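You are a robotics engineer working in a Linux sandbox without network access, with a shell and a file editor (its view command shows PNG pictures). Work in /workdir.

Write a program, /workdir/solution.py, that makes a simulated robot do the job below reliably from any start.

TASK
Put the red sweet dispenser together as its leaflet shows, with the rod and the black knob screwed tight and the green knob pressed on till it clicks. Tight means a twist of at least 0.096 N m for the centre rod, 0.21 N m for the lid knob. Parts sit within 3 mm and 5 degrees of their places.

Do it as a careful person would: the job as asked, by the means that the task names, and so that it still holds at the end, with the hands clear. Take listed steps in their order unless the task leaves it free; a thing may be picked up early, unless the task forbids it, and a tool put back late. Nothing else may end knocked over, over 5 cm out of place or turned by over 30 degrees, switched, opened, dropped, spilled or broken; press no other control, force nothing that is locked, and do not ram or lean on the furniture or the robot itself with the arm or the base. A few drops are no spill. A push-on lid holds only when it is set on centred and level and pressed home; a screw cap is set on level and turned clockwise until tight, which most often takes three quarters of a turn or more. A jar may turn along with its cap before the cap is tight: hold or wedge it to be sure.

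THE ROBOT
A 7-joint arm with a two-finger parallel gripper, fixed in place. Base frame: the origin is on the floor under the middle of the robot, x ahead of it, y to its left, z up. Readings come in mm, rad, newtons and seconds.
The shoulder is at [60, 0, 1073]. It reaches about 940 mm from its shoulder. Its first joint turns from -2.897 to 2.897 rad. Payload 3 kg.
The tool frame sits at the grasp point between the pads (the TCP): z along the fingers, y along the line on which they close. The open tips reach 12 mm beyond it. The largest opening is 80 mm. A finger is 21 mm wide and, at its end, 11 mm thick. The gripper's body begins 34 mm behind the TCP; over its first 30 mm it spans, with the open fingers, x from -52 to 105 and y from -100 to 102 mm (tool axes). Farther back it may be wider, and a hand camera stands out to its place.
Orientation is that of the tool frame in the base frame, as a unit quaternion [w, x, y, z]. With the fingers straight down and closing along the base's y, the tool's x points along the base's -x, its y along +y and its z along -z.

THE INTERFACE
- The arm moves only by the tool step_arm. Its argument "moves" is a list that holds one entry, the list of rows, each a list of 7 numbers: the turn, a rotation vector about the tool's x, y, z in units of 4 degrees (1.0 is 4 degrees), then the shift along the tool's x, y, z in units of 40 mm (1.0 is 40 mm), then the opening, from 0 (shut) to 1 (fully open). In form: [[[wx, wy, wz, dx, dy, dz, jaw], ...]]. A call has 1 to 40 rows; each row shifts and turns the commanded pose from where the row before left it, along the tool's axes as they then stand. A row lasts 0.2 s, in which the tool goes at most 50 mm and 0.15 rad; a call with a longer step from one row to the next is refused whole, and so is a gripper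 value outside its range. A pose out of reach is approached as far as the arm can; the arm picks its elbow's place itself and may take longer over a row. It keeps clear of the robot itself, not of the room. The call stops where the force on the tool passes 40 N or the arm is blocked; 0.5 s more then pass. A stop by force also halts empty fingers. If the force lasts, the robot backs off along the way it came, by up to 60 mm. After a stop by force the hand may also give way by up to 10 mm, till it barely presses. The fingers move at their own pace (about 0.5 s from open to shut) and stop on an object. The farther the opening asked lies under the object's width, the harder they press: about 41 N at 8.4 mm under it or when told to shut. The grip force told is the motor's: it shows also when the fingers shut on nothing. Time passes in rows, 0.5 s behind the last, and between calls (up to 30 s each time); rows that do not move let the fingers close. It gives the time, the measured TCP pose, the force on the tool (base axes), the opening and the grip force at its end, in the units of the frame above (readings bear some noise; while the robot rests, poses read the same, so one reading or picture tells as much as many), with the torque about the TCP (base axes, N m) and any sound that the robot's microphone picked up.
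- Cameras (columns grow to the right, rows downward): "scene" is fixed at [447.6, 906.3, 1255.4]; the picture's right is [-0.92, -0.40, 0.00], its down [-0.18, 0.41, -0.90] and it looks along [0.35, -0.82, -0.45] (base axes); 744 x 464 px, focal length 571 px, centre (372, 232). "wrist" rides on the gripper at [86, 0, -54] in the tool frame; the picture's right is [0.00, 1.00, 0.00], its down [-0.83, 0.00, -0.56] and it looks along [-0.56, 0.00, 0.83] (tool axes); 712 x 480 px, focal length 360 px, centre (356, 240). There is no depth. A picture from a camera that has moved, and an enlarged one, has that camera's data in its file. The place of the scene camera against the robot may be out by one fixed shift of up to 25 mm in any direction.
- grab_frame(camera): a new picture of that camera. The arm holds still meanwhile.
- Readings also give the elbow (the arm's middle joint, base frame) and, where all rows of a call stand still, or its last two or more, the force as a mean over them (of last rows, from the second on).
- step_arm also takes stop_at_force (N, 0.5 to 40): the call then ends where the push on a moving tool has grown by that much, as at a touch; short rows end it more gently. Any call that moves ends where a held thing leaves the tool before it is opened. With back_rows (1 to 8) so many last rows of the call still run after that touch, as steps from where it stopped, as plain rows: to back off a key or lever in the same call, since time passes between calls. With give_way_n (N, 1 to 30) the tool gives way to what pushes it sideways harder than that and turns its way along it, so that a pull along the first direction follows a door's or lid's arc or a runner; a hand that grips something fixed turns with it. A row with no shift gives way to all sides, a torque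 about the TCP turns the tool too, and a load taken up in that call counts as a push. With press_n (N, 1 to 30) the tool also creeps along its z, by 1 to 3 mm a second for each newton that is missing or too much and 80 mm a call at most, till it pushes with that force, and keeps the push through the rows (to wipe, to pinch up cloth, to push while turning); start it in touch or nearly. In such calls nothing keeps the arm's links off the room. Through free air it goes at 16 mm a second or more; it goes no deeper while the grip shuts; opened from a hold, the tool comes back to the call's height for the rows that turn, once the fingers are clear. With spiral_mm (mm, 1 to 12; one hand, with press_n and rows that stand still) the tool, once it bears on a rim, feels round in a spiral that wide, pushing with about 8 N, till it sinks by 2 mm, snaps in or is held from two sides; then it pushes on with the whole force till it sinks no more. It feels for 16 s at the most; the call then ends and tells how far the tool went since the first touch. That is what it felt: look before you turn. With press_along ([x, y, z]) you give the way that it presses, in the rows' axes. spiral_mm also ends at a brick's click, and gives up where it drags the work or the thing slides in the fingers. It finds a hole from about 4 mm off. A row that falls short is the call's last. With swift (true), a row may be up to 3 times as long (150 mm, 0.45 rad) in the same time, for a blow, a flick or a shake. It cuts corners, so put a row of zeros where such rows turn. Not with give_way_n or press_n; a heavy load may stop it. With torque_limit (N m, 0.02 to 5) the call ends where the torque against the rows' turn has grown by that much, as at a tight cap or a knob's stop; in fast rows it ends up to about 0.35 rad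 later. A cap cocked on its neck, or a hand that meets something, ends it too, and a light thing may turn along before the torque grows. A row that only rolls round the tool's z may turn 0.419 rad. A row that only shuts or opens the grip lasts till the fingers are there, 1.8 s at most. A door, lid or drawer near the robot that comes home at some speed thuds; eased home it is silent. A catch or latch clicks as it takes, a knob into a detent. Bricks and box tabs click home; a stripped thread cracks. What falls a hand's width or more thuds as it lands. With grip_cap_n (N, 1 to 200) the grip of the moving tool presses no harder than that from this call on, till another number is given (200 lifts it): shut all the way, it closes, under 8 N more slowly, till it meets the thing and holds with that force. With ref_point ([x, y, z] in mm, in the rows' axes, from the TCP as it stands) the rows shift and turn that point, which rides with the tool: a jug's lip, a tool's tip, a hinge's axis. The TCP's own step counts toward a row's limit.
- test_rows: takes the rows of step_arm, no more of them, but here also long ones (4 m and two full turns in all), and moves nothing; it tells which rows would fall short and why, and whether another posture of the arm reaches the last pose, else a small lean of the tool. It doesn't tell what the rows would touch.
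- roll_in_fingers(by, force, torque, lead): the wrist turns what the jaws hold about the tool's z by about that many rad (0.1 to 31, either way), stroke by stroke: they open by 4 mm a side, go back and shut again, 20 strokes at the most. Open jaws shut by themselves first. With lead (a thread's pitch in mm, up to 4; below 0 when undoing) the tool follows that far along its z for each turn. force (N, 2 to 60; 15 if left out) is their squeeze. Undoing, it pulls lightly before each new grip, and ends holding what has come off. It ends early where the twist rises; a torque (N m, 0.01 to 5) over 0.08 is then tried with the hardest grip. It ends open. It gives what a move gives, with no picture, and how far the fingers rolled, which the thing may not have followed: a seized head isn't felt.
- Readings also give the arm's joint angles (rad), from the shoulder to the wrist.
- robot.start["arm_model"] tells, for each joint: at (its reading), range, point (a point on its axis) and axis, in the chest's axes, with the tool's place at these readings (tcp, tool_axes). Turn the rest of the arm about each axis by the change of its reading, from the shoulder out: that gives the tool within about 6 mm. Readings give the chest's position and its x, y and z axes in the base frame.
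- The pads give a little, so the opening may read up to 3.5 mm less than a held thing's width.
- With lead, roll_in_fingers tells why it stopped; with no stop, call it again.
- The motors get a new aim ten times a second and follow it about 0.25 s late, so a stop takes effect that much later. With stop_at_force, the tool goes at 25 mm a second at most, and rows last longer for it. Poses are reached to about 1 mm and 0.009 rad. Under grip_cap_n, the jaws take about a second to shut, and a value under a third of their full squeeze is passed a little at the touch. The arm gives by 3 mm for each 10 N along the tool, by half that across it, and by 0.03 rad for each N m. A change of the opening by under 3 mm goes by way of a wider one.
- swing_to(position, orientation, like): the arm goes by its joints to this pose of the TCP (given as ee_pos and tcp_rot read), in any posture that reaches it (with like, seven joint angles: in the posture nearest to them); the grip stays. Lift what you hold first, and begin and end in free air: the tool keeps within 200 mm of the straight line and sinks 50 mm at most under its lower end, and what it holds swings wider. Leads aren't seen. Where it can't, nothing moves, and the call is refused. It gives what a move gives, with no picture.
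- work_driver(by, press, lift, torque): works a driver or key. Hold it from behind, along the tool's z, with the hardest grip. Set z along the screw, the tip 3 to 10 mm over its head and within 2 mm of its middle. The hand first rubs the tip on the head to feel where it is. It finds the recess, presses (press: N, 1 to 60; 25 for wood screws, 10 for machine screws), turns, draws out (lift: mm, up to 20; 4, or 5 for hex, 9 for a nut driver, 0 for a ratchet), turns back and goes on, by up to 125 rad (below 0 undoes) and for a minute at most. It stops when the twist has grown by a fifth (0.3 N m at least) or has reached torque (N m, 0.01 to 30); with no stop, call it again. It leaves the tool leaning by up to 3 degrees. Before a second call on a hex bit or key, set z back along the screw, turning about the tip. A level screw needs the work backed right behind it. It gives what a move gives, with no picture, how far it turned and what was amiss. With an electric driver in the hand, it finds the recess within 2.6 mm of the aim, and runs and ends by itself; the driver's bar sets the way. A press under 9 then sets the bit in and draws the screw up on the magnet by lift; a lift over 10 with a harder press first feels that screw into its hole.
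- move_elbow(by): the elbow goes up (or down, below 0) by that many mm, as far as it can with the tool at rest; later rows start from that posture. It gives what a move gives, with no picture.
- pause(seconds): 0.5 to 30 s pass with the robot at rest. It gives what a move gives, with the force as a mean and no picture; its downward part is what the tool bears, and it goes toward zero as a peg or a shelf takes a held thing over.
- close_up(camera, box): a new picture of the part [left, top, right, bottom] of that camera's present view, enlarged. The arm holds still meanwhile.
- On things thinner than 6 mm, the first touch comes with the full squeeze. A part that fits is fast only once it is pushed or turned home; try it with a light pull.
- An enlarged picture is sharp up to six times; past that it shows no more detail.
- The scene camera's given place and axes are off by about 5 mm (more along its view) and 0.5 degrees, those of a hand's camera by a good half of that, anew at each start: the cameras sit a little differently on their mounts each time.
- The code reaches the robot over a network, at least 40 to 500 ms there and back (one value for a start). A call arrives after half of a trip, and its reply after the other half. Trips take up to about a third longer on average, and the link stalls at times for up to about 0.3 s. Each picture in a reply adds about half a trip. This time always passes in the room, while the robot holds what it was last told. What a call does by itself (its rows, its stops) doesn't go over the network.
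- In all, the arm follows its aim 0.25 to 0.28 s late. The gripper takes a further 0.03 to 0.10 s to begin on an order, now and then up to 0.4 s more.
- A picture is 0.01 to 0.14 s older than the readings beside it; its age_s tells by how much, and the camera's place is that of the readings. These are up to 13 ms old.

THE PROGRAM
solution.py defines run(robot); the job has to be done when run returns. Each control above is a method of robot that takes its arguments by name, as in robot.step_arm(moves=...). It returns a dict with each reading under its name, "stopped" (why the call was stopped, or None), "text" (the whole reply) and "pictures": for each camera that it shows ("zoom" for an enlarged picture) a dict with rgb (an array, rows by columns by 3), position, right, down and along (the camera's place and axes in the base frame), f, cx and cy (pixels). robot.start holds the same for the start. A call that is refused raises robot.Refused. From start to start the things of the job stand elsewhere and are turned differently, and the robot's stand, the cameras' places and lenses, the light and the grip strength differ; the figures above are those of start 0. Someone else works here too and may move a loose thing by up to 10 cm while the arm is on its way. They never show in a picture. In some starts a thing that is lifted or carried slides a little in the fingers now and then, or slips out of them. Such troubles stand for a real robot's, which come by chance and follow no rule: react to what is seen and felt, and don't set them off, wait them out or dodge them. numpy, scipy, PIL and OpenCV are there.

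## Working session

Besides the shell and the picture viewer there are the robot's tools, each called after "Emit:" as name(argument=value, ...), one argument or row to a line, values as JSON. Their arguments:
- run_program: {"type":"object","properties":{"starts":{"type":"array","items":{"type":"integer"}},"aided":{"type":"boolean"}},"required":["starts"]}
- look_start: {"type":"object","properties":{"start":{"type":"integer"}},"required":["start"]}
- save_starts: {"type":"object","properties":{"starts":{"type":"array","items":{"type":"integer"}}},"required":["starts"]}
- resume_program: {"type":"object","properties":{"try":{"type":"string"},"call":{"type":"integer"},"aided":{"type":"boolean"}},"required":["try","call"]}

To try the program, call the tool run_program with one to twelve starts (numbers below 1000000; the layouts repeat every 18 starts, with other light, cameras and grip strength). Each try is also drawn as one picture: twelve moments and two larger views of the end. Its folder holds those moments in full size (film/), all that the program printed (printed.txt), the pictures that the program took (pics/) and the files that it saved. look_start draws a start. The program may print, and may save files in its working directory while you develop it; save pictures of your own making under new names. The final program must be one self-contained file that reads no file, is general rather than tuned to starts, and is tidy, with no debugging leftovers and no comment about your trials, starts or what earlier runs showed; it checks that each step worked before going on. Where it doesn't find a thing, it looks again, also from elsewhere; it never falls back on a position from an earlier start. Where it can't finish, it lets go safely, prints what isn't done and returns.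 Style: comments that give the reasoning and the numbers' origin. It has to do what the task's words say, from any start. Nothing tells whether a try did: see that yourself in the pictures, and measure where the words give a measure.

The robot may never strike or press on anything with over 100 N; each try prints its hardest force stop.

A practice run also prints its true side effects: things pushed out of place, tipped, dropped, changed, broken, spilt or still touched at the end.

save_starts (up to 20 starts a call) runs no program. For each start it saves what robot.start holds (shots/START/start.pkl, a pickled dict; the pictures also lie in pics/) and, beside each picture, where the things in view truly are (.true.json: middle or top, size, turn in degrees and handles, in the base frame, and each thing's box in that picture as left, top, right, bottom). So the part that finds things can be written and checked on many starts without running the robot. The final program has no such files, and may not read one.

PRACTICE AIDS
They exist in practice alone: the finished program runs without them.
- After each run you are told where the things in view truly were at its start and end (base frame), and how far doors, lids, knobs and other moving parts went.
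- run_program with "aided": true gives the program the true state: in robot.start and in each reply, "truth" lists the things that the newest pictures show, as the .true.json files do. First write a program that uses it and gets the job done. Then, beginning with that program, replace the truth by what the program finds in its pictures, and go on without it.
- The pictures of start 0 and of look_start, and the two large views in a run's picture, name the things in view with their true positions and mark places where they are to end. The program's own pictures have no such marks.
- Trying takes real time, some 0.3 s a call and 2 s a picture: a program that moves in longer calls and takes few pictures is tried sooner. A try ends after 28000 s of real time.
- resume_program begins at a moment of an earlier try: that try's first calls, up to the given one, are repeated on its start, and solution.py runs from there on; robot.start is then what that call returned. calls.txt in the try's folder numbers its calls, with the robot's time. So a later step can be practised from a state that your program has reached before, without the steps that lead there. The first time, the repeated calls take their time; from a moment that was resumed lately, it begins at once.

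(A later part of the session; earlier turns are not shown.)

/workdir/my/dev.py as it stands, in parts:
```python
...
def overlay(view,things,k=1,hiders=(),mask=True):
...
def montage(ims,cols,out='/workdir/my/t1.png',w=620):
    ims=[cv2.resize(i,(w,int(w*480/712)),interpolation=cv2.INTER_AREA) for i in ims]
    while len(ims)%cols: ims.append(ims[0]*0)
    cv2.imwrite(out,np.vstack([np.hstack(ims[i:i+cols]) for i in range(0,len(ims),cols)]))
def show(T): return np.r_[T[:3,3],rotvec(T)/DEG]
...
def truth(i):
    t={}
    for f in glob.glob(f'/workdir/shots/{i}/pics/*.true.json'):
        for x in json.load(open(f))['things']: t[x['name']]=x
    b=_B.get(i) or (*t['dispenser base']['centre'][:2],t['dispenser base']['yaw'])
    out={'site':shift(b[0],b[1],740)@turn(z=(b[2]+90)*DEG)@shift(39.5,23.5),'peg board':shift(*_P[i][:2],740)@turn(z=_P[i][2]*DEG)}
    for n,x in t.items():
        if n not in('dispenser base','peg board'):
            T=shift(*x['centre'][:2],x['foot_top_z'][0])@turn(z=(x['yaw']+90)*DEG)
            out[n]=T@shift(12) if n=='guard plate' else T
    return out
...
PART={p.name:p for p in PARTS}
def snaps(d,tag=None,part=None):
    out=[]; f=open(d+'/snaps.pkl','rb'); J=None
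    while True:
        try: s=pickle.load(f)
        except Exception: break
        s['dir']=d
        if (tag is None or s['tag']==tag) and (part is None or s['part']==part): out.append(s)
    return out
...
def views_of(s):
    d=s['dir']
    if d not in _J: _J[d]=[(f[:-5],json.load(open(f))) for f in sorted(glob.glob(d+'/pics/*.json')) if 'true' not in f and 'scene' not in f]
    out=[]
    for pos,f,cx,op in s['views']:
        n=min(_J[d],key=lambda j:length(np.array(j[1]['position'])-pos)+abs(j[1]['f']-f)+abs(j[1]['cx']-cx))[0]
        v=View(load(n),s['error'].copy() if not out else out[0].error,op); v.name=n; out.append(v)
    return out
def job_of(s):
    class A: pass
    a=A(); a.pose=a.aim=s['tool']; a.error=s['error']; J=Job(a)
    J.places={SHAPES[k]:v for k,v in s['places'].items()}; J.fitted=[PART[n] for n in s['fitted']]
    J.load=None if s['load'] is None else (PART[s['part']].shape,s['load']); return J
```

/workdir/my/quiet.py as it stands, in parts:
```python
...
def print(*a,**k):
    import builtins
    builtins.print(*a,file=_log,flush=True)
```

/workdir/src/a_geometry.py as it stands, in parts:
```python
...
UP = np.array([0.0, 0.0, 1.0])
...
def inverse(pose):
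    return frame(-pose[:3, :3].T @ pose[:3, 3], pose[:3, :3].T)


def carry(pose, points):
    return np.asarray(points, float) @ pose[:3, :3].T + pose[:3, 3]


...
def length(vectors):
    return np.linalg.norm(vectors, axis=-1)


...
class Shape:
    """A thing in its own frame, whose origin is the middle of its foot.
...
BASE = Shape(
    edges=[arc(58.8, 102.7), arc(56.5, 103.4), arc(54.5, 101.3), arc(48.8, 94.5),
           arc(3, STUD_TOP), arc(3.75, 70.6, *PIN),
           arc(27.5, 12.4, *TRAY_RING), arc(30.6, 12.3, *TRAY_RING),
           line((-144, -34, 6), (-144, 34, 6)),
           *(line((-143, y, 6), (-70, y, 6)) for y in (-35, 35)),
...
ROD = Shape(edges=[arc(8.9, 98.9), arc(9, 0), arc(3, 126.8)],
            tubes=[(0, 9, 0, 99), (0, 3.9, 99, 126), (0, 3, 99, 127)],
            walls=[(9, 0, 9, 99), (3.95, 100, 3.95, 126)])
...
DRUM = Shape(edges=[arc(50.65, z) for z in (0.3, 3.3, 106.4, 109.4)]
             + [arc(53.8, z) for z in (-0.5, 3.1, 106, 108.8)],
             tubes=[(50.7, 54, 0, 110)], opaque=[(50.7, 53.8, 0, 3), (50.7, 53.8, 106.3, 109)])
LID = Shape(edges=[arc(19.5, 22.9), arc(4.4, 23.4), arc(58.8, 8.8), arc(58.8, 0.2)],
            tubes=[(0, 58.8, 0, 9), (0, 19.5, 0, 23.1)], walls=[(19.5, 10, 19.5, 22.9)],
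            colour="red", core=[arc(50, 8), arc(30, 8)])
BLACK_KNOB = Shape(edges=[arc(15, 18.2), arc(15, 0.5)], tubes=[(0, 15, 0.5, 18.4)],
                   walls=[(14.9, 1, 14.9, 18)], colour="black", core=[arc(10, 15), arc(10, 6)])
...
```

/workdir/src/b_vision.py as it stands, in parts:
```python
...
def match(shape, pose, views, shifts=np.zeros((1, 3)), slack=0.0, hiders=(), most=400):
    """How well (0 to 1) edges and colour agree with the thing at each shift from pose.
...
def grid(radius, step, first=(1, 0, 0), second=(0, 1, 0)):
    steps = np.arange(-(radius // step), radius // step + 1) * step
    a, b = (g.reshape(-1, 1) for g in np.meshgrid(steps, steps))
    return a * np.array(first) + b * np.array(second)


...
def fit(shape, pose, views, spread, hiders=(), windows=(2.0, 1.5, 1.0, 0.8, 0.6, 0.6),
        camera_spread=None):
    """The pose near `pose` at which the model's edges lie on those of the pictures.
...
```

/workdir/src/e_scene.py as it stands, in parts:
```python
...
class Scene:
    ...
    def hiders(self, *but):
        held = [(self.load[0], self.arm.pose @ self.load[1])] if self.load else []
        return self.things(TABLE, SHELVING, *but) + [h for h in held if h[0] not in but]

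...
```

View /workdir/start0/pics/000_scene.png

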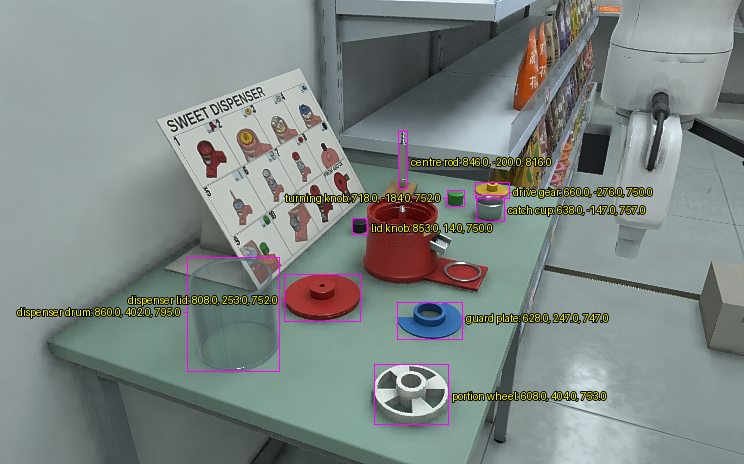

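```bash
cd /workdir; cut -c1-210 runs/017_start16/log.txt | grep -v "centred" | head -150
```

```text
calibrated [301.9  592.59 739.85   0.     0.    45.07] [-0.82  2.79  0.06] [-0.12 -0.14 -0.01] [0.88 0.77 0.87 0.88 0.86]
furniture [-80.5  -28.68   0.     0.     0.     3.28] [154.06 -28.42   4.97   0.39  30.01  -1.4 ]
  noted board [(0.85, [99.0, -231.0, 0.0]), (0.85, [99.0, -231.0, 0.0])]
  noted gear [(0.89, [-20.0, -211.0, 0.0]), (0.88, [-21.0, -212.0, 0.0])]
  noted wheel [(0.88, [-117.0, 350.0, 0.0]), (0.88, [-117.0, 350.0, 0.0])]
  noted guard [(0.94, [-87.0, 124.0, 0.0]), (0.42, [-89.0, 129.0, 0.0])]
  noted lid [(0.94, [75.0, 148.0, 0.0]), (0.94, [75.0, 148.0, 0.0])]
  noted green knob [(0.93, [-188.0, -185.0, 0.0]), (0.93, [-188.0, -185.0, 0.0])]
  noted black knob [(0.78, [57.0, -314.0, 0.0]), (0.7, [52.0, -311.0, 12.0])]
  noted rod [(0.77, [-319.0, -230.0, 0.0]), (0.72, [99.0, -289.0, 12.0])]
  noted drum [(0.72, [31.0, 286.0, 0.0]), (0.72, [31.0, 286.0, 0.0])]
  noted cup [(0.84, [-54.0, -308.0, 0.0]), (0.82, [-54.0, -309.0, 0.0])]
  free [ -19.99 -211.13    0.03    0.03    0.25  -45.07]
inspect gear 0.94 0.81 [ -19.9  -211.18    0.      0.      0.    -45.07]
grip best_seating 0.46 [ 48.69 571.6  757.85  31.31  -0.     0.  ]
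last look 0.82 [-0.03 -0.03  0.  ] true[ 0.7 -0.3  0.1]
gripped 22.4 33.1 [-0.01  0.24 -0.08] [ 0.06  0.96  0.28 -0.1  -0.24  0.14]
  in hand 0.68 0.73 0.73 [ 0.5 -0.1 -0.1  0.  -0.3 -0. ] true[ 0.2 -1.1  0.2] 
  in hand 0.70 0.72 0.73 [ 0.6 -0.1 -0.1  0.  -0.1 -0. ] true[-0.8 -0.7  0.4] 
  site 0.86 0.86 [ 0.07 -0.11  0.04]
  lowered [ 0.97  0.58 66.18] [ 0.3  0.  -0.2] True
  site 0.84 0.84 [-0.05 -0.22  0.08]
seated gear 0.73 [ 0.83  0.49 -0.51  0.19 -0.2   0.  ] true[ 0.7 -0.3  0.7] 113.8
  free [-115.96  349.67    0.22    0.01    0.05  -45.15]
inspect wheel 0.93 0.94 [-115.99  349.72    0.      0.      0.    -45.15]
grip best_seating 0.08 [ 96.61 761.87 766.85 -36.61  -0.     0.  ]
last look 0.97 [ 0.11 -0.07  0.  ] true[0.6 0.3 0.1]
gripped 34.3 32.8 [-0.13  0.09  0.02] [-0.63  0.91  0.13  0.06 -0.1  -0.1 ]
  in hand 0.90 0.90 0.90 [ 0.2 -0.1 -0.1  0.1 -0.2  0. ] true[-0.5 -0.3  0.2] 
  in hand 0.92 0.92 0.92 [ 0.3 -0.1 -0.1  0.  -0.1  0. ] true[-0.6 -1.3  0.3] 
  site 0.80 0.80 [ 0.01  0.38 -0.03]
  lowered [ 0.74  0.37 71.29] [-0.2 -0.7 -0.5] True
  site 0.89 0.89 [0.02 0.2  0.03]
seated wheel 0.96 [ 1.63  0.27 -0.57  0.11 -0.32  0.  ] true[ 0.2 -0.8  0.7] 154.2
  free [ -86.48  124.26   -0.03   -0.05   -0.01 -114.68]
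inspect guard 0.96 0.95 [ -86.5   124.26    0.     -0.     -0.   -114.67]
grip best_seating 0.22 [ 81.47 625.69 755.85 -70.96   0.     0.  ]
last look 0.97 [-0.22  0.31  0.12] true[ 0.2 -0.3 -0.4]
gripped 46.9 33.0 [0.17 0.12 0.23] [-0.16 -0.53  0.44 -0.12  0.1   0.08]
  in hand 0.88 0.88 0.88 [ 0.1 -0.1  0.   0.1  0.   0.3] true[-0.2  0.1 -0.7] 
  in hand 0.84 0.85 0.85 [ 0.3 -0.1 -0.1  0.1  0.1  0.4] true[-0.1 -0.2  0.6] 
  site 0.79 0.79 [ 0.18 -0.24 -0.04]
  lowered [ 0.27 -0.14 88.17] [-0.6 -0.7 -0.5] True
  site 0.76 0.76 [ 0.27 -0.12 -0.11]
seated guard 0.92 [0.04 0.49 0.4  0.35 0.12 0.21] true[ 0.5 -0.5 -0.3] 192.4
  free [-291.7   -55.41   -0.4     0.26    0.7   -45.07]
  free [-281.68  -59.8   123.39   68.9   166.04    3.34]
inspect rod 0.18 0.18 [-291.99  -54.99    0.      0.      0.    -45.07]
  free [-399.84  -65.31    0.59    0.18   -0.05  -45.07]
  free [-424.35  -33.54  117.9    78.72  117.3   -31.38]
inspect rod 0.02 0.35 [-424.35  -33.54  117.9    78.72  117.3   -31.38]
  noted board [(0.88, [99.0, -231.0, 0.0]), (0.88, [99.0, -231.0, 0.0])]
  noted lid [(0.96, [75.0, 148.0, 0.0]), (0.96, [75.0, 148.0, 0.0])]
  noted green knob [(0.92, [-188.0, -185.0, 0.0]), (0.92, [-188.0, -185.0, 0.0])]
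  noted black knob [(0.76, [57.0, -314.0, 0.0]), (0.73, [58.0, -314.0, 0.0])]
  noted rod [(0.71, [99.0, -289.0, 12.0]), (0.7, [-199.0, -441.0, 0.0])]
  noted drum [(0.82, [31.0, 286.0, 0.0]), (0.82, [31.0, 286.0, 0.0])]
  noted cup [(0.85, [-54.0, -308.0, 0.0]), (0.84, [-53.0, -308.0, 0.0])]
  free [  99.68 -289.2    11.66   -0.02    0.05  -45.07]
inspect rod 0.72 0.76 [  99.67 -289.2    12.      0.      0.    -45.07]
grip best_seating 0.42 [ 41.58 691.58 848.85  -1.58   0.     0.  ]
last look 0.84 [-0.81 -0.39  0.  ] true[1.5 0.4 0.4]
gripped 17.3 32.9 [ 0.42 -0.08  0.09] [ 0.49 -0.09 -0.21  0.    0.    0.01]
  in hand 0.67 0.69 0.71 [-1.1 -0.   1.2 -0.1  0.4 -0. ] true[-0.  -0.2 -0.8] 
  in hand 0.76 0.78 0.79 [-1.4 -0.1  1.  -0.1  0.4  0. ] true[ 0.7  0.8 -0.3] 
  site 0.70 0.70 [-0.15  0.29 -0.05]
  lowered [  0.36   0.5  111.44] [-3.2  1.5 -1.9] True
keys ['stopped', 'text', 'time', 'ee_pos', 'tcp_rot', 'force', 'mean force', 'moment', 'grip_width', 'grip_force', 'joint angles', 'elbow', "joints allow a turn about the tool's z of", 'chest position', 'chest 
  press 4 {} [  0.43   0.57 111.44] [-3.6  -0.9   3.16] [-0.01, -0.04, 0.0] None []
  stroke 5.029 [  0.02   0.52 110.35] [-4.5 -2.3  3. ] None [-0.02, 0.0, -0.02]
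  pull [  0.     0.44 110.25] [-3.7 -0.4 -0.2] True
  roll [   0.4     0.34  204.96   -0.27    0.4  -109.08] None ['fingers rolled: 16.232', 'strokes: 6'] 357.0
    [185 roll_in_fingers] the twist at the wrist rose to the torque asked for ['fingers rolled: 11.711', 'strokes: 6']
  roll [  0.4    0.06 202.56   0.07   0.47 -32.1 ] the twist at the wrist rose to the torque asked for ['fingers rolled: 11.711', 'strokes: 6'] 413.8
  site 0.85 0.85 [-0.14  0.2  -0.2 ]
seated rod 0.84 [ 0.11 -0.09  0.17 -0.04  0.01 -0.  ] true[1.  0.2 0.2] 417.3
  free [ 30.44 286.28   0.01  -0.03  -0.08 -44.87]
inspect drum 0.83 0.8 [ 30.34 286.32   0.     0.     0.   -44.87]
grip best_seating 0.47 [ 88.84 790.98 846.85  31.16  -0.     0.  ]
last look 0.81 [ 0.38 -0.08  0.  ] true[0.2 0.1 0.1]
gripped 3.4 32.8 [ 0.23  0.46 -0.03] [ 0.24 -0.09 -0.2   0.14 -0.21  0.  ]
  in hand 0.74 0.76 0.76 [-0.2  0.5  0.1  0.1 -0.1 -0. ] true[ 0.4 -0.5 -0.3] 
  in hand 0.78 0.79 0.80 [-0.2  0.5  0.1  0.  -0.1  0. ] true[-0.1 -0.8  0.3] 
  site 0.45 0.45 [ 0.22  0.36 -0.03]
  lowered [ 0.56  0.35 96.07] [0.5 0.3 0.5] True
  site 0.35 0.51 [-8.5 -0.5 -0. ]
seated drum 0.58 [-0.43  0.35  0.3   0.08  0.29 -0.  ] true[7.1 7.6 0.4] 463.3
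  free [ 82.88 148.46  -0.15  -0.19   0.04 -44.87]
inspect lid 0.97 0.96 [ 82.84 148.5    0.     0.     0.   -44.87]
grip best_seating 0.82 [ 75.77 773.78 765.75  84.23  20.     0.  ]
last look 0.84 [0.23 0.28 0.  ] true[ 0.6 -0.3  0.1]
gripped 37.7 33.3 [0.02 0.06 0.07] [ 0.24  0.    0.6  -0.11 -0.1  -0.02]
  in hand 0.88 0.86 0.86 [ 0.3 -0.  -0.   0.   0.3  0. ] true[ 0.5 -0.   0. ] 
  in hand 0.92 0.92 0.92 [ 0.3 -0.1 -0.2  0.  -0.1  0. ] true[-0.3 -0.  -0.1] 
  site 0.46 0.77 [8.64 0.58 0.07]
  in hand 0.91 0.91 0.91 [ 0.3 -0.1 -0.2  0.  -0.1  0. ] true[-0.1 -1.1 -0.7] 
  site 0.86 0.86 [-0.16 -0.01 -0.05]
  lowered [  0.02   0.8  199.55] [ 0.2 -0.8  1.7] False
  site 0.90 0.90 [-0.   -0.13 -0.11]
seated lid 0.95 [-0.49  0.64 -0.36 -0.07  0.   -0.  ] true[0.8 0.1 0.5] 521.6
  free [  57.75 -312.83    5.35    4.98   -8.05  -44.74]
inspect black knob 0.64 0.71 [  57.75 -312.83    5.35    4.98   -8.05  -44.74]
grip best_seating 0.87 [ 39.21 648.11 760.01  41.08  -8.3   -4.06]
last look 0.64 [-0.15  1.47  0.  ] true[2.5 0.2 0.9] tilt 30
gripped 28.9 33.2 [-0.09  0.13 -0.14] [ 0.4   0.56 -0.36  0.2  -0.13 -0.08]
  in hand 0.39 0.50 0.79 [  1.8   0.   -0.8   5.  -16.5   0.7] true[-0.7 -0.5 -0.4] tilt 27 SLID
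  in hand 0.61 0.73 0.74 [ 0.2  0.2 -1.  -1.4  0.7 -0.4] true[-0.2  0.3 -0.3] tilt 4 
  site 0.26 0.26 [ 0.09 -0.25  0.  ]
  lowered [ -0.22   0.18 228.37] [ 0.   0.4 -0.6] False
  press 4 {} [ -0.05   0.2  226.17] [-2.02  2.09  2.93] [0.05, 0.24, 0.05] None []
  stroke 4.971 [ -0.08   0.08 225.46] [-3.7  2.8  3.8] None [-0.27, 0.08, 0.02]
  pull [ -0.26   0.02 225.46] [0.  2.6 1. ] True
  roll [  0.23  -0.23 237.57  -0.64  -0.36 -11.96] None ['fingers rolled: 14.992', 'strokes: 7'] 651.2
    [292 roll_in_fingers] the twist at the wrist rose to the torque asked for ['fingers rolled: 1.292', 'strokes: 4']
  roll [ -0.05  -0.38 237.87  -0.49   0.73  65.94] the twist at the wrist rose to the torque asked for ['fingers rolled: 1.292', 'strokes: 4'] 687.1
  site 0.72 0.72 [ 0.34  0.1  -0.11]
seated black knob 0.77 [ 0.11  0.34 -0.66  0.02 -0.15  0.  ] true[ 1.  -0.4  0.8] 690.6
  free [-187.63 -186.05    0.07   -0.07   -0.04  -44.72]
inspect green knob 0.98 0.96 [-187.62 -185.97    0.      0.      0.    -44.72]
grip best_seating 2.2 [ 53.91 407.05 760.56  56.09 -30.    -0.  ]
last look 0.95 [ 0.25 -0.27  0.  ] true[1.  0.3 0.1]
gripped 32.7 32.7 [ 0.18 -0.13  0.07] [ 0.15  0.36  0.6  -0.08  0.03 -0.13]
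  in hand 0.86 0.90 0.90 [ 0.2 -0.  -0.1  0.  -0.8 -0. ] true[-0.5 -0.4  0.5] 
  in hand 0.89 0.94 0.95 [ 1.3 -0.  -0.8  0.5 -1.4 -0.3] true[-0.2 -0.8  0.8] 
  site 0.80 0.80 [-0.51  0.49  0.03]
  lowered [ -0.1  -94.09  70.45] [-0.5 -0.8  0.6] True
    [319 step_arm] None ['heard: snap']
  press 8 {} [ -0.41 -93.96  60.85] [-2.62 -4.08  3.84] [-0.05, 0.08, 0.02] None ['heard: snap']
  site 0.61 0.61 [-0.14  1.24  0.64]
seated green knob 0.97 [-0.86 -1.78  0.74  0.1  -0.05 -0.  ] true[ 0.3 -0.1 -0.6] 737.5
  free [ -55.62 -310.19    0.05   -0.4     0.14  -45.37]
inspect cup 0.94 0.86 [ -55.47 -310.02    0.      0.      0.    -45.37]
grip best_seating 0.69 [ 38.52 540.5  771.21   1.48 -25.    -0.  ]
last look 0.85 [0.75 0.53 0.  ] true[ 0.3 -1.1  0.1]
gripped 53.6 33.4 [0.   0.08 0.19] [-0.37  0.26 -0.04  0.06  0.2   0.  ]
  in hand 0.76 0.75 0.77 [-0.2 -0.3  0.2 -0.5 -0.2  0.3] true[ 0.6 -1.  -0.6] 
    [338 step_arm] stopped in row 8: the held thing left the tool; the commanded pose is now the measured one []
SETBACK cup it didn't come up freely 0.4 [ -55.57 -310.05   71.27] 758.0
  free [ -53.7  -303.82    0.23   -0.05   -0.03  -45.37]
inspect cup 0.85 0.84 [ -53.68 -303.88    0.      0.      0.    -45.37]
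grip best_seating 0.69 [ 39.18 541.58 771.21   0.82 -25.    -0.  ]
last look 0.83 [0.18 0.3  0.  ] true[ 0.  -0.5  0.1]
gripped 53.3 32.7 [-0.1   0.1   0.18] [ 0.23 -0.49  0.28 -0.13 -0.26  0.11]
  in hand 0.75 0.73 0.77 [-0.4 -0.1  0.2 -0.2  0.3  0.1] true[ 0.3 -0.  -0. ] 
  in hand 0.79 0.80 0.80 [-0.3 -0.2 -0.1  0.  -0.2 -0. ] true[ 0.  -0.6 -0.3] 
  site 0.29 0.29 [-0.17 -0.47 -0.29]
  lowered [-109.61   -0.34    8.1 ] [0.4 0.3 1.4] True
  press 8 {} [-109.46   -0.32    8.  ] [ 0.22 -0.05  7.03] [0.01, -0.06, -0.02] None []
  press 8 {} [-109.54   -0.23    8.  ] [0.29 0.56 7.5 ] [-0.09, -0.03, 0.02] None []
  press 8 {'spiral_mm': 3} [-107.51    1.18    6.1 ] [0.69 0.15 7.38] [-0.02, -0.03, -0.01] None ['the tool went since the first touch: [0.4, 2.6, -2.0]']
```

```bash
cd /workdir; for s in 4 15; do echo == $s; cut -c1-200 runs/017_start$s/log.txt | grep -v "centred" | tail -42; done
```

```text
== 4
  in hand 0.91 0.92 0.92 [ 0.3 -0.  -0.3  0.1  0.3 -0. ] true[-0.2 -1.1  0.2] 
  free [-125.47  116.85   -0.09    0.2    -0.01  -41.43]
inspect black knob 0.93 0.88 [-125.5   116.85    0.      0.      0.    -41.43]
grip best_seating 0.64 [ 40.57 381.13 754.87 -10.57  -0.     0.  ]
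last look 0.78 [0.01 0.06 0.  ] true[-0.5  0.1  0.1]
gripped 28.5 42.6 [ 0.17 -0.08  0.02] [-0.45 -0.32  0.61  0.22  0.06 -0.02]
  in hand 0.73 0.72 0.76 [ 0.3 -0.   0.1 -0.   0.3 -0. ] true[0.1 0.4 0.1] 
  in hand 0.81 0.82 0.81 [ 0.4  0.  -0.1  0.6 -0.   0. ] true[-1.3 -0.6  0.7] 
  site 0.49 0.49 [ 0.29  0.13 -0.2 ]
  lowered [  0.67   0.61 232.08] [-0.3  0.2  0.5] True
  press 4 {} [  0.65   0.24 231.98] [-0.57  0.77  3.37] [-0.04, 0.03, 0.0] None []
  stroke 5.061454830783556 [  0.73  -0.05 231.79] [ 1.4 -1.3  4.8] None [-0.03, 0.02, 0.0]
  pull [  0.72   0.09 237.09] [-0.2  0.9 -0.2] False
  AGAIN
  in hand 0.90 0.90 0.90 [ 0.3 -0.  -0.1 -0.2  0.3 -0. ] true[ 0.3 -0.5  0.1] 
  in hand 0.83 0.85 0.85 [ 0.4  0.  -0.2  0.4  0.   0. ] true[-0.9 -0.3  0. ] 
  site 0.47 0.47 [ 0.36  0.26 -0.16]
  lowered [ -1.    -0.78 232.11] [-0.3  0.7  0.1] True
  press 4 {} [ -0.86  -0.77 232.01] [-0.93 -0.28  3.49] [0.0, 0.03, -0.01] None []
  stroke 5.061454830783556 [ -0.09  -1.05 232.01] [ 0.5 -1.1  2.8] None [-0.05, -0.01, -0.03]
  pull [ -0.3   -1.13 236.01] [ 0.2  0.2 -0.8] False
  AGAIN
  in hand 0.92 0.92 0.92 [ 0.3 -0.  -0.1 -0.1  0.3 -0. ] true[-0.8 -0.7  0.5] 
  in hand 0.84 0.86 0.86 [ 0.4  0.  -0.1  0.4  0.1  0. ] true[-0.9 -0.3 -0.4] 
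  site 0.44 0.44 [ 0.01 -0.16  0.04]
  lowered [ -0.02  -0.04 231.83] [-0.9  0.3 -0.7] True
  press 4 {} [  0.12  -0.03 231.73] [-0.64 -0.52  3.71] [-0.05, 0.02, -0.01] None []
  stroke 5.061454830783556 [  0.96  -0.57 231.73] [-0.3 -0.9  3.9] None [-0.03, 0.03, 0.0]
  pull [  0.15   1.08 235.63] [-0.1 -0.6 -0.1] False
  AGAIN
  in hand 0.92 0.93 0.93 [ 0.3 -0.  -0.1 -0.2  0.3 -0. ] true[ 0.3 -1.1  0.3] 
SETBACK black knob it doesn't go in 28.5 [ -0.96  -0.36 255.71] 764.3
  in hand 0.93 0.93 0.93 [ 0.3 -0.  -0.1 -0.2  0.3 -0. ] true[ 0.2 -1.   0.2] 
  free [-125.02  116.46   -0.2     0.31    0.06  -41.43]
inspect black knob 0.92 0.86 [-125.06  116.49    0.      0.      0.    -41.43]
grip best_seating 0.64 [ 40.51 381.58 754.87 -10.51  -0.     0.  ]
last look 0.0 [-0.04  0.04  0.  ] true[81.  53.1  0.1]
SETBACK black knob it isn't where it was 79.8 [-125.19  116.02   64.95] 793.3
  free [-28.18 102.81   0.13   0.28  -0.03 -41.43]
inspect black knob 0.0 0.77 [-28.17 102.62   0.     0.     0.   -41.43]
grip best_seating 3.73 [ 39.04 478.84 758.23 -49.04 -25.     0.  ]
SETBACK black knob there is no free way 79.8 [-47.98 168.16 153.55] 805.8
== 15
  noted black knob [(0.62, [46.0, -361.0, 0.0]), (0.62, [46.0, -359.0, 12.0])]
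  noted cup [(0.84, [-162.0, -196.0, 0.0]), (0.84, [-162.0, -196.0, 0.0])]
  free [  46.96 -365.57    0.41    2.7    -5.07  -45.85]
  free [  46.59 -358.78    7.71   27.05   23.45 -107.37]
inspect black knob 0.93 0.86 [  46.59 -358.78    7.71   27.05   23.45 -107.37]
grip best_seating 4.11 [ 33.64 598.46 764.2   91.17   4.43  -1.98]
last look 0.89 [0.35 0.11 0.  ] true[-1.1  0.9 -0.5] tilt 31
gripped 28.9 22.9 [ 0.22 -0.03 -0.07] [ 0.34 -0.88  0.25  0.04 -0.06 -0.02]
  in hand 0.87 0.88 0.80 [-0.2  0.2  0.2  1.1 -0.3  0.8] true[-1.3 -0.1  0.5] tilt 30 
  in hand 0.44 0.44 0.91 [  5.4  -0.3   2.8  -0.1 -20.1  -0.1] true[-4.1 -0.3  3.7] tilt 2 SLID
  site 0.00 0.58 [-41.67 -15.57 -12.  ]
  in hand 0.91 0.89 0.91 [ 0.1  0.  -0.1  0.  -0.   0. ] true[-4.6 -0.4  3.4] tilt 22 
  site 0.00 0.00 [0. 0. 0.]
  lowered [  0.09  -1.1  227.55] [-0.3  0.3  0.6] False
  press 4 {} [  0.12  -1.08 220.36] [-0.05 -0.23  1.46] [-0.01, 0.01, -0.01] None []
  stroke 2.662 [  0.7   -0.02 220.65] [-1.3  0.8  2.3] None [0.0, 0.03, -0.02]
  pull [  1.27  -1.75 225.55] [ 0.1 -0.2 -0.9] False
  AGAIN
  in hand 0.84 0.83 0.87 [-0.  0. -0.  0.  0.  0.] true[-4.5  1.3  4. ] tilt 22 
  in hand 0.91 0.91 0.92 [-0.   0.  -0.1  0.   0.   0. ] true[-4.8 -0.1  3.5] tilt 22 
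  site 0.00 0.00 [0. 0. 0.]
  lowered [ -0.11   0.38 228.34] [ 0.3 -0.7 -0.5] False
  press 4 {} [ -0.21   0.34 220.15] [-0.05 -0.23  1.03] [-0.05, 0.0, 0.03] None []
  stroke 2.662 [  0.25   0.72 220.26] [-1.6 -1.3  3.9] None [0.05, 0.05, 0.02]
  pull [  1.53   1.29 223.95] [-0.4  0.2  0. ] False
  AGAIN
  in hand 0.80 0.83 0.91 [-1.   0.   0.3 -0.4 10.  -0.5] true[-4.8  1.6  2.6] tilt 22 
  in hand 0.88 0.90 0.93 [-0.2  0.  -0.1  0.   0.1  0. ] true[-4.6 -0.7  3. ] tilt 22 
  site 0.00 0.00 [0. 0. 0.]
  lowered [ -0.39  -0.1  227.56] [-0.2  0.2 -1. ] False
  press 4 {} [ -0.25  -0.06 220.46] [ 0.14 -0.36  1.45] [-0.03, 0.05, -0.01] None []
  stroke 2.657 [  0.42   0.41 220.51] [-1.9 -0.6  2.8] None [0.04, 0.08, 0.02]
  pull [  1.56  -0.46 224.8 ] [-0.1  1.  -0.2] False
  AGAIN
  in hand 0.79 0.86 0.88 [-0.5 -0.  -0.   0.   0.1  0. ] true[-4.3  1.4  3.7] tilt 23 
SETBACK black knob it doesn't go in 28.6 [  6.11   2.35 257.94] 829.7
  in hand 0.79 0.86 0.89 [-0.4 -0.  -0.   0.   0.1  0. ] true[-4.2  1.5  3.7] tilt 23 
SETBACK black knob there is no place to put it down 28.6 [  6.19   2.29 257.84] 829.7
  in hand 0.78 0.86 0.88 [-0.4 -0.  -0.   0.   0.1  0. ] true[-4.3  1.4  3.7] tilt 23 
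SETBACK black knob there is no place to put it down 28.6 [  6.1    2.34 257.84] 829.7
  in hand 0.78 0.86 0.88 [-0.4 -0.  -0.   0.   0.1  0. ] true[-4.2  1.5  3.8] tilt 23 
SETBACK black knob there is no place to put it down 28.6 [  6.18   2.28 257.84] 829.7
```

```bash
cd /workdir; grep -H "left the tool\|slipped" runs/01[37]_*/log.txt | cut -c1-170; grep -H "SETBACK" runs/01[37]_*/log.txt | grep -i "freely\|slipped\|where it was" | cut -c1-170; grep -H SLID runs/017_*/log.txt | cut -c1-150
```

```text
runs/013_start9/log.txt: [102 step_arm] stopped in row 28: the held thing left the tool; the commanded pose is now the measured one ['heard: thud']
runs/013_start9/log.txt:SETBACK rod stopped in row 28: the held thing left the tool; the commanded pose is now the measured one 0.0
runs/017_start16/log.txt:    [338 step_arm] stopped in row 8: the held thing left the tool; the commanded pose is now the measured one []
runs/017_start5/log.txt:    [208 step_arm] stopped in row 8: the held thing left the tool; the commanded pose is now the measured one []
runs/017_start8/log.txt:    [103 step_arm] stopped in row 8: the held thing left the tool; the commanded pose is now the measured one []
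runs/017_start9/log.txt:    [78 swing_to] the held thing left the tool; the commanded pose is now the measured one []
runs/017_start9/log.txt:SETBACK wheel the held thing left the tool; the commanded pose is now the measured one 0.1 [-119.26  294.87  177.19] 170.2
runs/013_start4/log.txt:SETBACK guard it isn't where it was 80.3
runs/017_start0/log.txt:SETBACK gear it isn't where it was 79.9 [ -74.88 -377.96   71.2 ] 104.9
runs/017_start0/log.txt:SETBACK gear it isn't where it was 79.9 [  19.55 -343.59   68.31] 120.5
runs/017_start0/log.txt:SETBACK gear it isn't where it was 79.9 [  19.76 -343.7    67.61] 137.4
runs/017_start0/log.txt:SETBACK gear it isn't where it was 79.9 [  19.82 -343.54   68.64] 154.2
runs/017_start16/log.txt:SETBACK cup it didn't come up freely 0.4 [ -55.57 -310.05   71.27] 758.0
runs/017_start3/log.txt:SETBACK drum it isn't where it was 80.0 [132.92 260.66 157.18] 458.8
runs/017_start4/log.txt:SETBACK black knob it isn't where it was 79.8 [-125.19  116.02   64.95] 793.3
runs/017_start5/log.txt:SETBACK lid it didn't come up freely 0.0 [ 50.18 148.97  58.63] 458.8
runs/017_start8/log.txt:SETBACK guard it didn't come up freely 0.0 [-102.55  149.16   55.86] 176.8
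runs/017_start1/log.txt:  in hand 0.66 0.80 0.74 [ 0.3  0.9 -0.2 -0.1 -0.2  0. ] true[0.2 0.6 0.4] SLID
runs/017_start1/log.txt:  in hand 0.84 0.96 0.96 [ 0.8  0.   0.1  0.  -0.3  0. ] true[ 0.5  0.9 -0.1] SLID
runs/017_start1/log.txt:  in hand 0.08 0.08 0.28 [-2.1  1.  -6.8  1.4 31.4 -0.3] true[-1.  -0.4  7.6] SLID
runs/017_start1/log.txt:  in hand 0.30 0.30 0.71 [-7.4 -0.1  0.9  0.9 -1.4 -0.4] true[ 5.6 -1.1  7. ] tilt 32 SLID
runs/017_start1/log.txt:  in hand 0.25 0.31 0.70 [-9.8 -0.3  3.3 -0.7 26.6  0.6] true[15.4 -1.4  0.1] tilt 30 SLID
runs/017_start1/log.txt:  in hand 0.28 0.28 0.50 [ 7.9 -0.2 -3.7 -0.7 28.8  1.7] true[ 3.4 -0.2 -3.5] tilt 57 SLID
runs/017_start14/log.txt:  in hand 0.67 0.70 0.83 [ 0.4  0.4  1.2 -0.  -0.2 -0. ] true[-0.3 -1.  -0.4] SLID
runs/017_start15/log.txt:  in hand 0.72 0.77 0.85 [-1.1 -0.5  1.1  0.1 -0.3  0. ] true[ 0.2  0.2 -0.7] tilt 1 SLID
runs/017_start15/log.txt:  in hand 0.57 0.56 0.81 [ 0.   0.6  6.7 -0.5 -0.1  0. ] true[-0.5  0.8 -0.2] SLID
runs/017_start15/log.txt:  in hand 0.29 0.42 0.92 [-1.1 -0.1  6.3  0.   0.2 -0. ] true[ 0.4  1.1 -0.2] SLID
runs/017_start15/log.txt:  in hand 0.44 0.44 0.91 [  5.4  -0.3   2.8  -0.1 -20.1  -0.1] true[-4.1 -0.3  3.7] tilt 2 SLID
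runs/017_start16/log.txt:  in hand 0.39 0.50 0.79 [  1.8   0.   -0.8   5.  -16.5   0.7] true[-0.7 -0.5 -0.4] tilt 27 SLID
runs/017_start17/log.txt:  in hand 0.51 0.57 0.78 [ 1.  -0.5  3.3  0.1  0.1 -0. ] true[-0.5 -0.3  0.4] SLID
runs/017_start17/log.txt:  in hand 0.58 0.61 0.79 [ 0.2 -0.5  2.6  0.2 -0.  -0. ] true[-0.8 -0.6  0.2] SLID
runs/017_start17/log.txt:  in hand 0.51 0.51 0.80 [ 0.4 -0.6  2.4  0.5  0.2 -0. ] true[-1.  -0.2  0.9] tilt 1 SLID
runs/017_start3/log.txt:  in hand 0.57 0.70 0.71 [ 0.6 -0.   0.1 -0.1  0.  -0. ] true[-0.9 -0.8 -0.6] SLID
runs/017_start3/log.txt:  in hand 0.60 0.67 0.77 [ 1.2  0.5  0.3 -0.  -0.  -0. ] true[-0.1 -0.7 -0.6] SLID
runs/017_start3/log.txt:  in hand 0.74 0.88 0.88 [ 0.4  0.  -0.9  0.3 -0.  -0. ] true[-0.3  0.4 -0. ] SLID
runs/017_start4/log.txt:  in hand 0.61 0.73 0.93 [ 0.9 -0.   0.3 -0.  -2.1 -0.3] true[ 0.7  1.4 -0.2] tilt 2 SLID
runs/017_start5/log.txt:  in hand 0.57 0.59 0.72 [ 0.9 -0.5  0.  -0.1  0.   0. ] true[ 0.6  0.2 -0.2] SLID
runs/017_start5/log.txt:  in hand 0.52 0.50 0.78 [ 0.3 -0.1  6.7  0.6 -0.2 -0. ] true[ 0.1 -0.4 -0.3] tilt 1 SLID
runs/017_start5/log.txt:  in hand 0.15 0.20 0.77 [-0.4  0.   4.2 -1.8 -0.6 -0. ] true[-0.4  0.  -0.8] SLID
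runs/017_start8/log.txt:  in hand 0.14 0.22 0.80 [ 0.3 -0.2  3.3 -1.   0.2 -0. ] true[-0.4  0.2 -0.3] tilt 1 SLID
runs/017_start8/log.txt:  in hand 0.29 0.78 0.78 [ 0.9 -0.2  0.6  0.3 -0.1  0. ] true[-1.6  0.7  0.4] SLID
runs/017_start8/log.txt:  in hand 0.19 0.19 0.77 [-0.7 -0.   4.5  0.   0.5  0. ] true[-0.6  0.6  0.1] SLID
runs/017_start8/log.txt:  in hand 0.19 0.22 0.83 [-0.3 -0.2  4.2 -0.8  1.3  0. ] true[-0.3  0.4 -0.4] SLID
runs/017_start8/log.txt:  in hand 0.24 0.24 0.75 [-0.3  0.1  3.1  0.4  0.2  0. ] true[-0.1  0.5  0.1] tilt 1 SLID
runs/017_start9/log.txt:  in hand 0.23 0.22 0.72 [ 1.2 -0.2 12.9 -0.1 -0.1 -0. ] true[-0.2  0.7 -0.3] SLID
runs/017_start9/log.txt:  in hand 0.55 0.55 0.79 [ 0.9  0.5  5.4 -0.5 -0.  -0. ] true[ 0.2  1.  -0.6] tilt 1 SLID
runs/017_start9/log.txt:  in hand 0.63 0.84 0.86 [ 0.8 -0.2  0.2  0.1  0.3  0. ] true[-0.   0.7 -0.4] SLID
runs/017_start9/log.txt:  in hand 0.15 0.44 0.84 [ 0.1  0.   2.2  0.9  0.5 -0. ] true[-1.  -0.3 -0.1] SLID
runs/017_start9/log.txt:  in hand 0.14 0.15 0.84 [-0.2  0.1  4.3  0.1 -0.2 -0. ] true[ 0.3 -0.6 -0.1] tilt 1 SLID
runs/017_start9/log.txt:  in hand 0.10 0.11 0.82 [ 0.6 -0.3  4.5  0.1  0.  -0. ] true[-0.2 -0.9 -0.4] SLID
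```

```bash
cd /workdir; grep -n -B8 -A3 "40 N\|passed\|blocked" runs/017_start2/log.txt | cut -c1-220 | head -40; cat runs/017_start2/printed.txt | head
```

```text
17-gripped 22.4 37.0 [ 0.   -0.26  0.24] [-0.06 -0.52  1.22  0.    0.    0.34]
18-  in hand 0.72 0.73 0.76 [-0.1 -0.2 -0.1 -0.1 -0.1  0. ] true[-0.4 -0.4  0.3] 
19-  in hand 0.72 0.74 0.74 [-0.  -0.2 -0.1 -0.2  0.1 -0. ] true[-0.5 -0.8  0.2] 
20-  site 0.79 0.79 [-0.01  0.07 -0.02]
21-  centred [ -0.23   0.09 114.  ]
22-  centred [  0.91   0.66 113.1 ]
23-  centred [ -0.41   0.3  113.2 ]
24-  lowered [-0.41 -0.27 66.3 ] [ 0.3 -1.1  4.2] False
25:    [60 step_arm] stopped in row 1: the force on the tool passed its limit at 40 N (the readings are from after the stop); the commanded pose is now the measured one []
26-  site 0.77 0.77 [ 0.36 -0.22 -0.03]
27-seated gear 0.76 [ 0.54 -0.27 -0.59  0.26 -0.27  0.  ] true[ 0.1 -1.5  0.5] 136.8
28-  free [-13.64 326.45   0.17   0.16   0.02 -45.04]
Not done: rod, drum, lid, black knob, green knob, cup - there is no free way
```

```bash
cd /workdir; grep -n -B7 -A12 "SETBACK rod" runs/013_start9/log.txt | cut -c1-200 | head -40; ls runs/013_start9 runs/013_start9/film; sed -n 95,104p runs/013_start9/calls.txt; grep -n -B6 -A8 "SETBACK wheel" runs/017_start9/log.txt | cut -c1-200; sed -n 72,80p runs/017_start9/calls.txt
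```

```text
55- free [ 49.13 -317.85 11.26 0.05 0.02 -0.18]
56-inspect rod 0.79 0.77 [ 49.09 -317.9 12. 0. 0. -0.18]
57-grip 0.5058691225229942 [-20.43 611.72 849.18 0.43 0. 0. ]
58-last look 0.71 [-0.57 0.17 0. 0. 0. 0. ] ('true', array([0.3, 0.4, 0.1]), [18.0, 18.0, 128.0])
59-gripped 17.2 26.3 [ 0.21 -0.15 0.02] [-0.45 -0.05 -0.06 0.15 0.21 0.04]
60- in hand 0.69 0.70 -> 0.71 [-0.97 -0.06 0.26 -0.18 -0.04 -0. ] [-0.33 -0.03 1.13 -0.12 -2.47 -0. ] ('true', array([-0.5, 0.6, -0.5]), [18.0, 18.0, 128.0])
61- [102 step_arm] stopped in row 28: the held thing left the tool; the commanded pose is now the measured one ['heard: thud']
62:SETBACK rod stopped in row 28: the held thing left the tool; the commanded pose is now the measured one 0.0
63- free [ 21.82 -120.8 11.74 -0.58 -0.79 -0.18]
64- free [ 15.47 -109.11 149.65 0.28 179.59 1.67]
65-inspect rod 0.11 0.32 [ 15.47 -109.11 149.65 0.28 179.59 1.67]
66- free [ 24.87 -247.74 13.41 -0.06 -0.16 -0.18]
67- free [ 12.39 -242.85 147.6 83.36 143.11 -14.89]
68-inspect rod 0.13 0.53 [ 12.39 -242.85 147.6 83.36 143.11 -14.89]
69-grip inf False
70:SETBACK rod no grip suits it 79.9
71- free [ 9.58 -242.04 146.97 83.42 143.39 -13.97]
72- free [ 15.24 -304.31 112.45 -90.21 90.82 52.05]
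73-inspect rod 0.75 0.41 [ 15.24 -304.31 112.45 -90.21 90.82 52.05]
74- free [ 121.89 -244.28 11.89 -0.27 -0.27 -0.18]
75- free [ 73.98 -258.41 121.12 -26.57 132.07 12.24]
76-inspect rod 0.15 0.33 [ 73.98 -258.41 121.12 -26.57 132.07 12.24]
77- noted board [(0.95, [49.0, -259.0, 0.0]), (0.83, [49.0, -251.0, 0.0])]
78- noted lid [(0.96, [74.0, 178.0, 0.0]), (0.74, [69.0, 178.0, 0.0])]
79- noted green knob [(0.96, [122.0, -271.0, 0.0]), (0.96, [122.0, -271.0, 0.0])]
80- noted black knob [(0.85, [-32.0, -336.0, 0.0]), (0.43, [334.0, -441.0, 0.0])]
81- noted rod [(0.26, [26.0, -295.0, 12.0]), (0.23, [36.0, -182.0, 12.0])]
82- noted drum [(0.84, [179.0, 323.0, 0.0]), (0.83, [179.0, 323.0, 0.0])]
--
91- noted board [(0.96, [49.0, -259.0, 0.0]), (0.86, [53.0, -259.0, 0.0])]
92- noted lid [(0.96, [74.0, 178.0, 0.0]), (0.72, [69.0, 177.0, 0.0])]
93- noted green knob [(0.95, [122.0, -271.0, 0.0]), (0.95, [122.0, -271.0, 0.0])]
94- noted black knob [(0.77, [-32.0, -336.0, 0.0]), (0.47, [338.0, -443.0, 0.0])]
95- noted rod [(0.37, [38.0, -183.0, 12.0]), (0.35, [34.0, -252.0, 12.0])]
96- noted drum [(0.82, [180.0, 323.0, 0.0]), (0.82, [180.0, 323.0, 0.0])]
97- noted cup [(0.85, [-150.0, -200.0, 0.0]), (0.73, [-103.0, 8.0, 0.0])]
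98:SETBACK rod it isn't to be seen 79.9
runs/013_start9:
calls.txt
film
film.png
log.txt
pics
printed.txt
snaps.pkl
solution.py

runs/013_start9/film:
00_0s.png
01_21s.png
02_47s.png
03_103s.png
04_129s.png
05_155s.png
06_192s.png
07_225s.png
08_269s.png
09_334s.png
10_400s.png
11_453s.png
95 249.2 s step_arm
96 249.6 s close_up
97 251.3 s step_arm
98 255.0 s step_arm
99 256.3 s step_arm
100 256.7 s close_up
101 259.7 s step_arm
102 266.9 s step_arm
103 268.7 s step_arm
104 271.2 s step_arm
30-inspect wheel 0.95 0.94 [-118.85  294.16    0.      0.      0.     -0.19]
31-grip best_seating 0.02 [ 44.62 566.65 766.41  -4.63  -0.     0.  ]
32-last look 0.97 [-0.11 -0.05  0.  ] true[-0.2  1.   0.6]
33-gripped 34.2 27.4 [ 0.07 -0.12  0.27] [-0.05  0.52  0.58 -0.11 -0.04  0.01]
34-  in hand 0.90 0.92 0.92 [-0.2 -0.3 -0.1 -0.2 -0.2 -0. ] true[-0.4  0.3 -0.4] 
35-    [78 swing_to] the held thing left the tool; the commanded pose is now the measured one []
36:SETBACK wheel the held thing left the tool; the commanded pose is now the measured one 0.1 [-119.26  294.87  177.19] 170.2
37-  free [-121.24  300.76    0.26    0.07    0.05   -0.19]
38-inspect wheel 0.81 0.96 [-121.19  300.91    0.      0.      0.     -0.19]
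39-grip best_seating 0.02 [ 45.27 569.74 766.41   4.73  -0.     0.  ]
40-last look 0.97 [0.21 0.17 0.  ] true[-0.1  1.   0.6]
41-gripped 35.1 26.3 [ 0.2  -0.03  0.01] [ 0.39 -0.57 -0.44  0.05 -0.1  -0.05]
42-  in hand 0.92 0.94 0.94 [-0.  -0.2 -0.4  0.1 -0.2  0. ] true[-0.1  0.3 -0.4] 
43-  in hand 0.91 0.92 0.92 [ 0.  -0.2 -0.4  0.  -0.1  0. ] true[-0.3  0.8 -0.7] 
44-  site 0.74 0.74 [-0.19  0.   -0.03]
72 156.9 s close_up
73 158.6 s step_arm
74 162.3 s step_arm
75 164.1 s step_arm
76 164.5 s close_up
77 167.5 s step_arm
78 170.2 s swing_to
79 171.5 s step_arm
80 174.4 s step_arm
```

```bash
cd /workdir; export OMP_NUM_THREADS=1 OPENBLAS_NUM_THREADS=1; cat > my/t30.py <<'E'
exec(open('my/dev.py').read())
ims=[]
S=[s for s in snaps('runs/013_start9','inspect','rod')]
for s in S[1:3]:
    print({k:(v['centre'],v.get('tilt')) for k,v in s['truth'].items() if 'rod' in k})
    for v in views_of(s): ims.append(overlay(v,[],mask=False))
S=snaps('runs/017_start15','load','black knob')
J=job_of(S[1]); v=views_of(S[1])[0]; ims.append(overlay(v,[(BLACK_KNOB,S[1]['pose'])]))
v=views_of(S[2])[0]; ims.append(overlay(v,[(BLACK_KNOB,S[2]['pose'])]))
montage(ims,3,w=560)
E
timeout 200 python3 -u my/t30.py
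```

```text
{'centre rod': ([494.0, -68.0, 804.0], 0)}
{'centre rod': ([494.0, -68.0, 804.0], 0)}
```

View /workdir/my/t1.png

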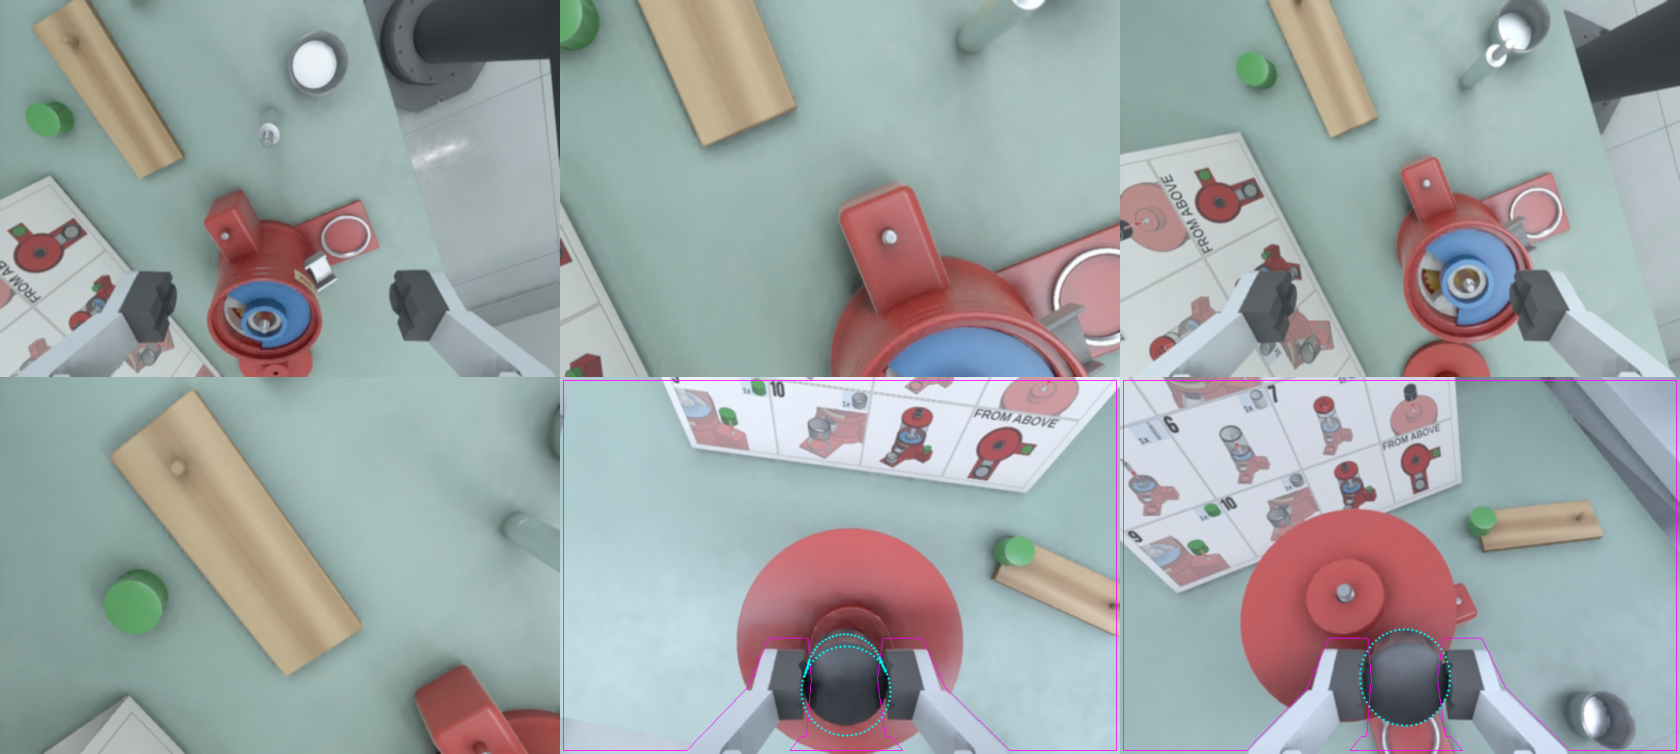

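```bash
cd /workdir; export OMP_NUM_THREADS=1 OPENBLAS_NUM_THREADS=1; cat > my/t31.py <<'E'
exec(open('my/dev.py').read())
def stacked(layers):
    return Shape(edges=[(s.points + z * UP, s.tangents) for s, z in layers],
                 tubes=[(a, b, low + z, high + z) for s, z in layers for a, b, low, high in s.tubes],
                 opaque=[(a, b, low + z, high + z) for s, z in layers for a, b, low, high in s.opaque],
                 walls=[(r0, z0 + z, r1, z1 + z) for s, z in layers for r0, z0, r1, z1 in s.walls],
                 boxes=BASE.boxes, colour="red", core=[(s.core.repeat(4,0)+z*UP,None) for s,z in layers if s.colour=='red'])
ims=[]
for st in map(int,sys.argv[1].split(',')):
    d='runs/017_start%d'%st; S=snaps(d); cal=[s for s in S if s['tag']=='calibrated'][0]['pose']
    prev=None
    for s in S:
        if s['tag'] not in('seated','load') or s['part'] not in sys.argv[2].split(','): continue
        if s['tag']=='load' and length(carry(inverse(cal),s['pose'][:3,3])[:2]-PART[s['part']].seat[:2,3])>15: continue
        if prev==(s['tag'],s['part']): continue
        prev=(s['tag'],s['part'])
        J=job_of(s); V=views_of(s); J.places[BASE]=cal
        if s['tag']=='seated': J.places.pop(PART[s['part']].shape,None); J.fitted.append(PART[s['part']])
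        firm=[p for p in J.fitted if p.shape in (ROD,DRUM,LID,BLACK_KNOB)]
        A=stacked([(BASE,0)]+[(p.shape,p.seat[2,3]) for p in firm])
        H=J.hiders(BASE,*[p.shape for p in firm])
        T=fit(A,cal,V,np.array([2,2,0,0,0,1]),H)
        sc=match(A,T,V,slack=.5,hiders=H)[0]
        sh=grid(12,1); m=match(A,cal,V,sh,.7,H); far=length(sh)>3
        tb=s['truth'].get('dispenser base')
        print(st,s['tag'],s['part'],'%.2f'%sc,show(inverse(cal)@T)[[0,1,5]],'rival %.2f of %.2f'%(m[far].max(),m[~far].max()), tb and tb['centre'][:2])
        ims.append(overlay(V[0],[(A,T)],hiders=H))
montage(ims[:12],4,w=460)
E
timeout 500 python3 -u my/t31.py 16 "rod,drum,lid,black knob,green knob,cup"
```

```text
16 load rod 0.70 [ 0.1   0.15 -0.03] rival 0.70 of 0.72 [292.0, 548.0]
16 seated rod 0.80 [ 0.14  0.06 -0.19] rival 0.72 of 0.81 [292.0, 548.0]
16 load drum 0.43 [ 0.36  0.39 -0.19] rival 0.34 of 0.43 [292.0, 548.0]
16 seated drum 0.31 [ 0.24  0.15 -0.19] rival 0.43 of 0.33 [292.0, 548.0]
16 load lid 0.38 [ 0.23  0.22 -0.08] rival 0.36 of 0.38 [292.0, 548.0]
16 seated lid 0.94 [-0.22  0.51  0.03] rival 0.65 of 0.94 [292.0, 548.0]
16 load black knob 0.55 [-0.31  0.13 -0.  ] rival 0.43 of 0.54 [292.0, 548.0]
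16 seated black knob 0.82 [ 0.5  -0.12 -0.46] rival 0.69 of 0.81 [292.0, 549.0]
16 load green knob 0.71 [ 0.04  0.08 -0.05] rival 0.72 of 0.72 [292.0, 549.0]
16 seated green knob 0.56 [0.38 1.03 0.14] rival 0.57 of 0.57 [292.0, 549.0]
16 load cup 0.09 [ 0.28  0.19 -0.2 ] rival 0.11 of 0.11 [292.0, 549.0]
16 seated cup 0.53 [ 0.4   0.13 -0.01] rival 0.55 of 0.54 [292.0, 549.0]
```

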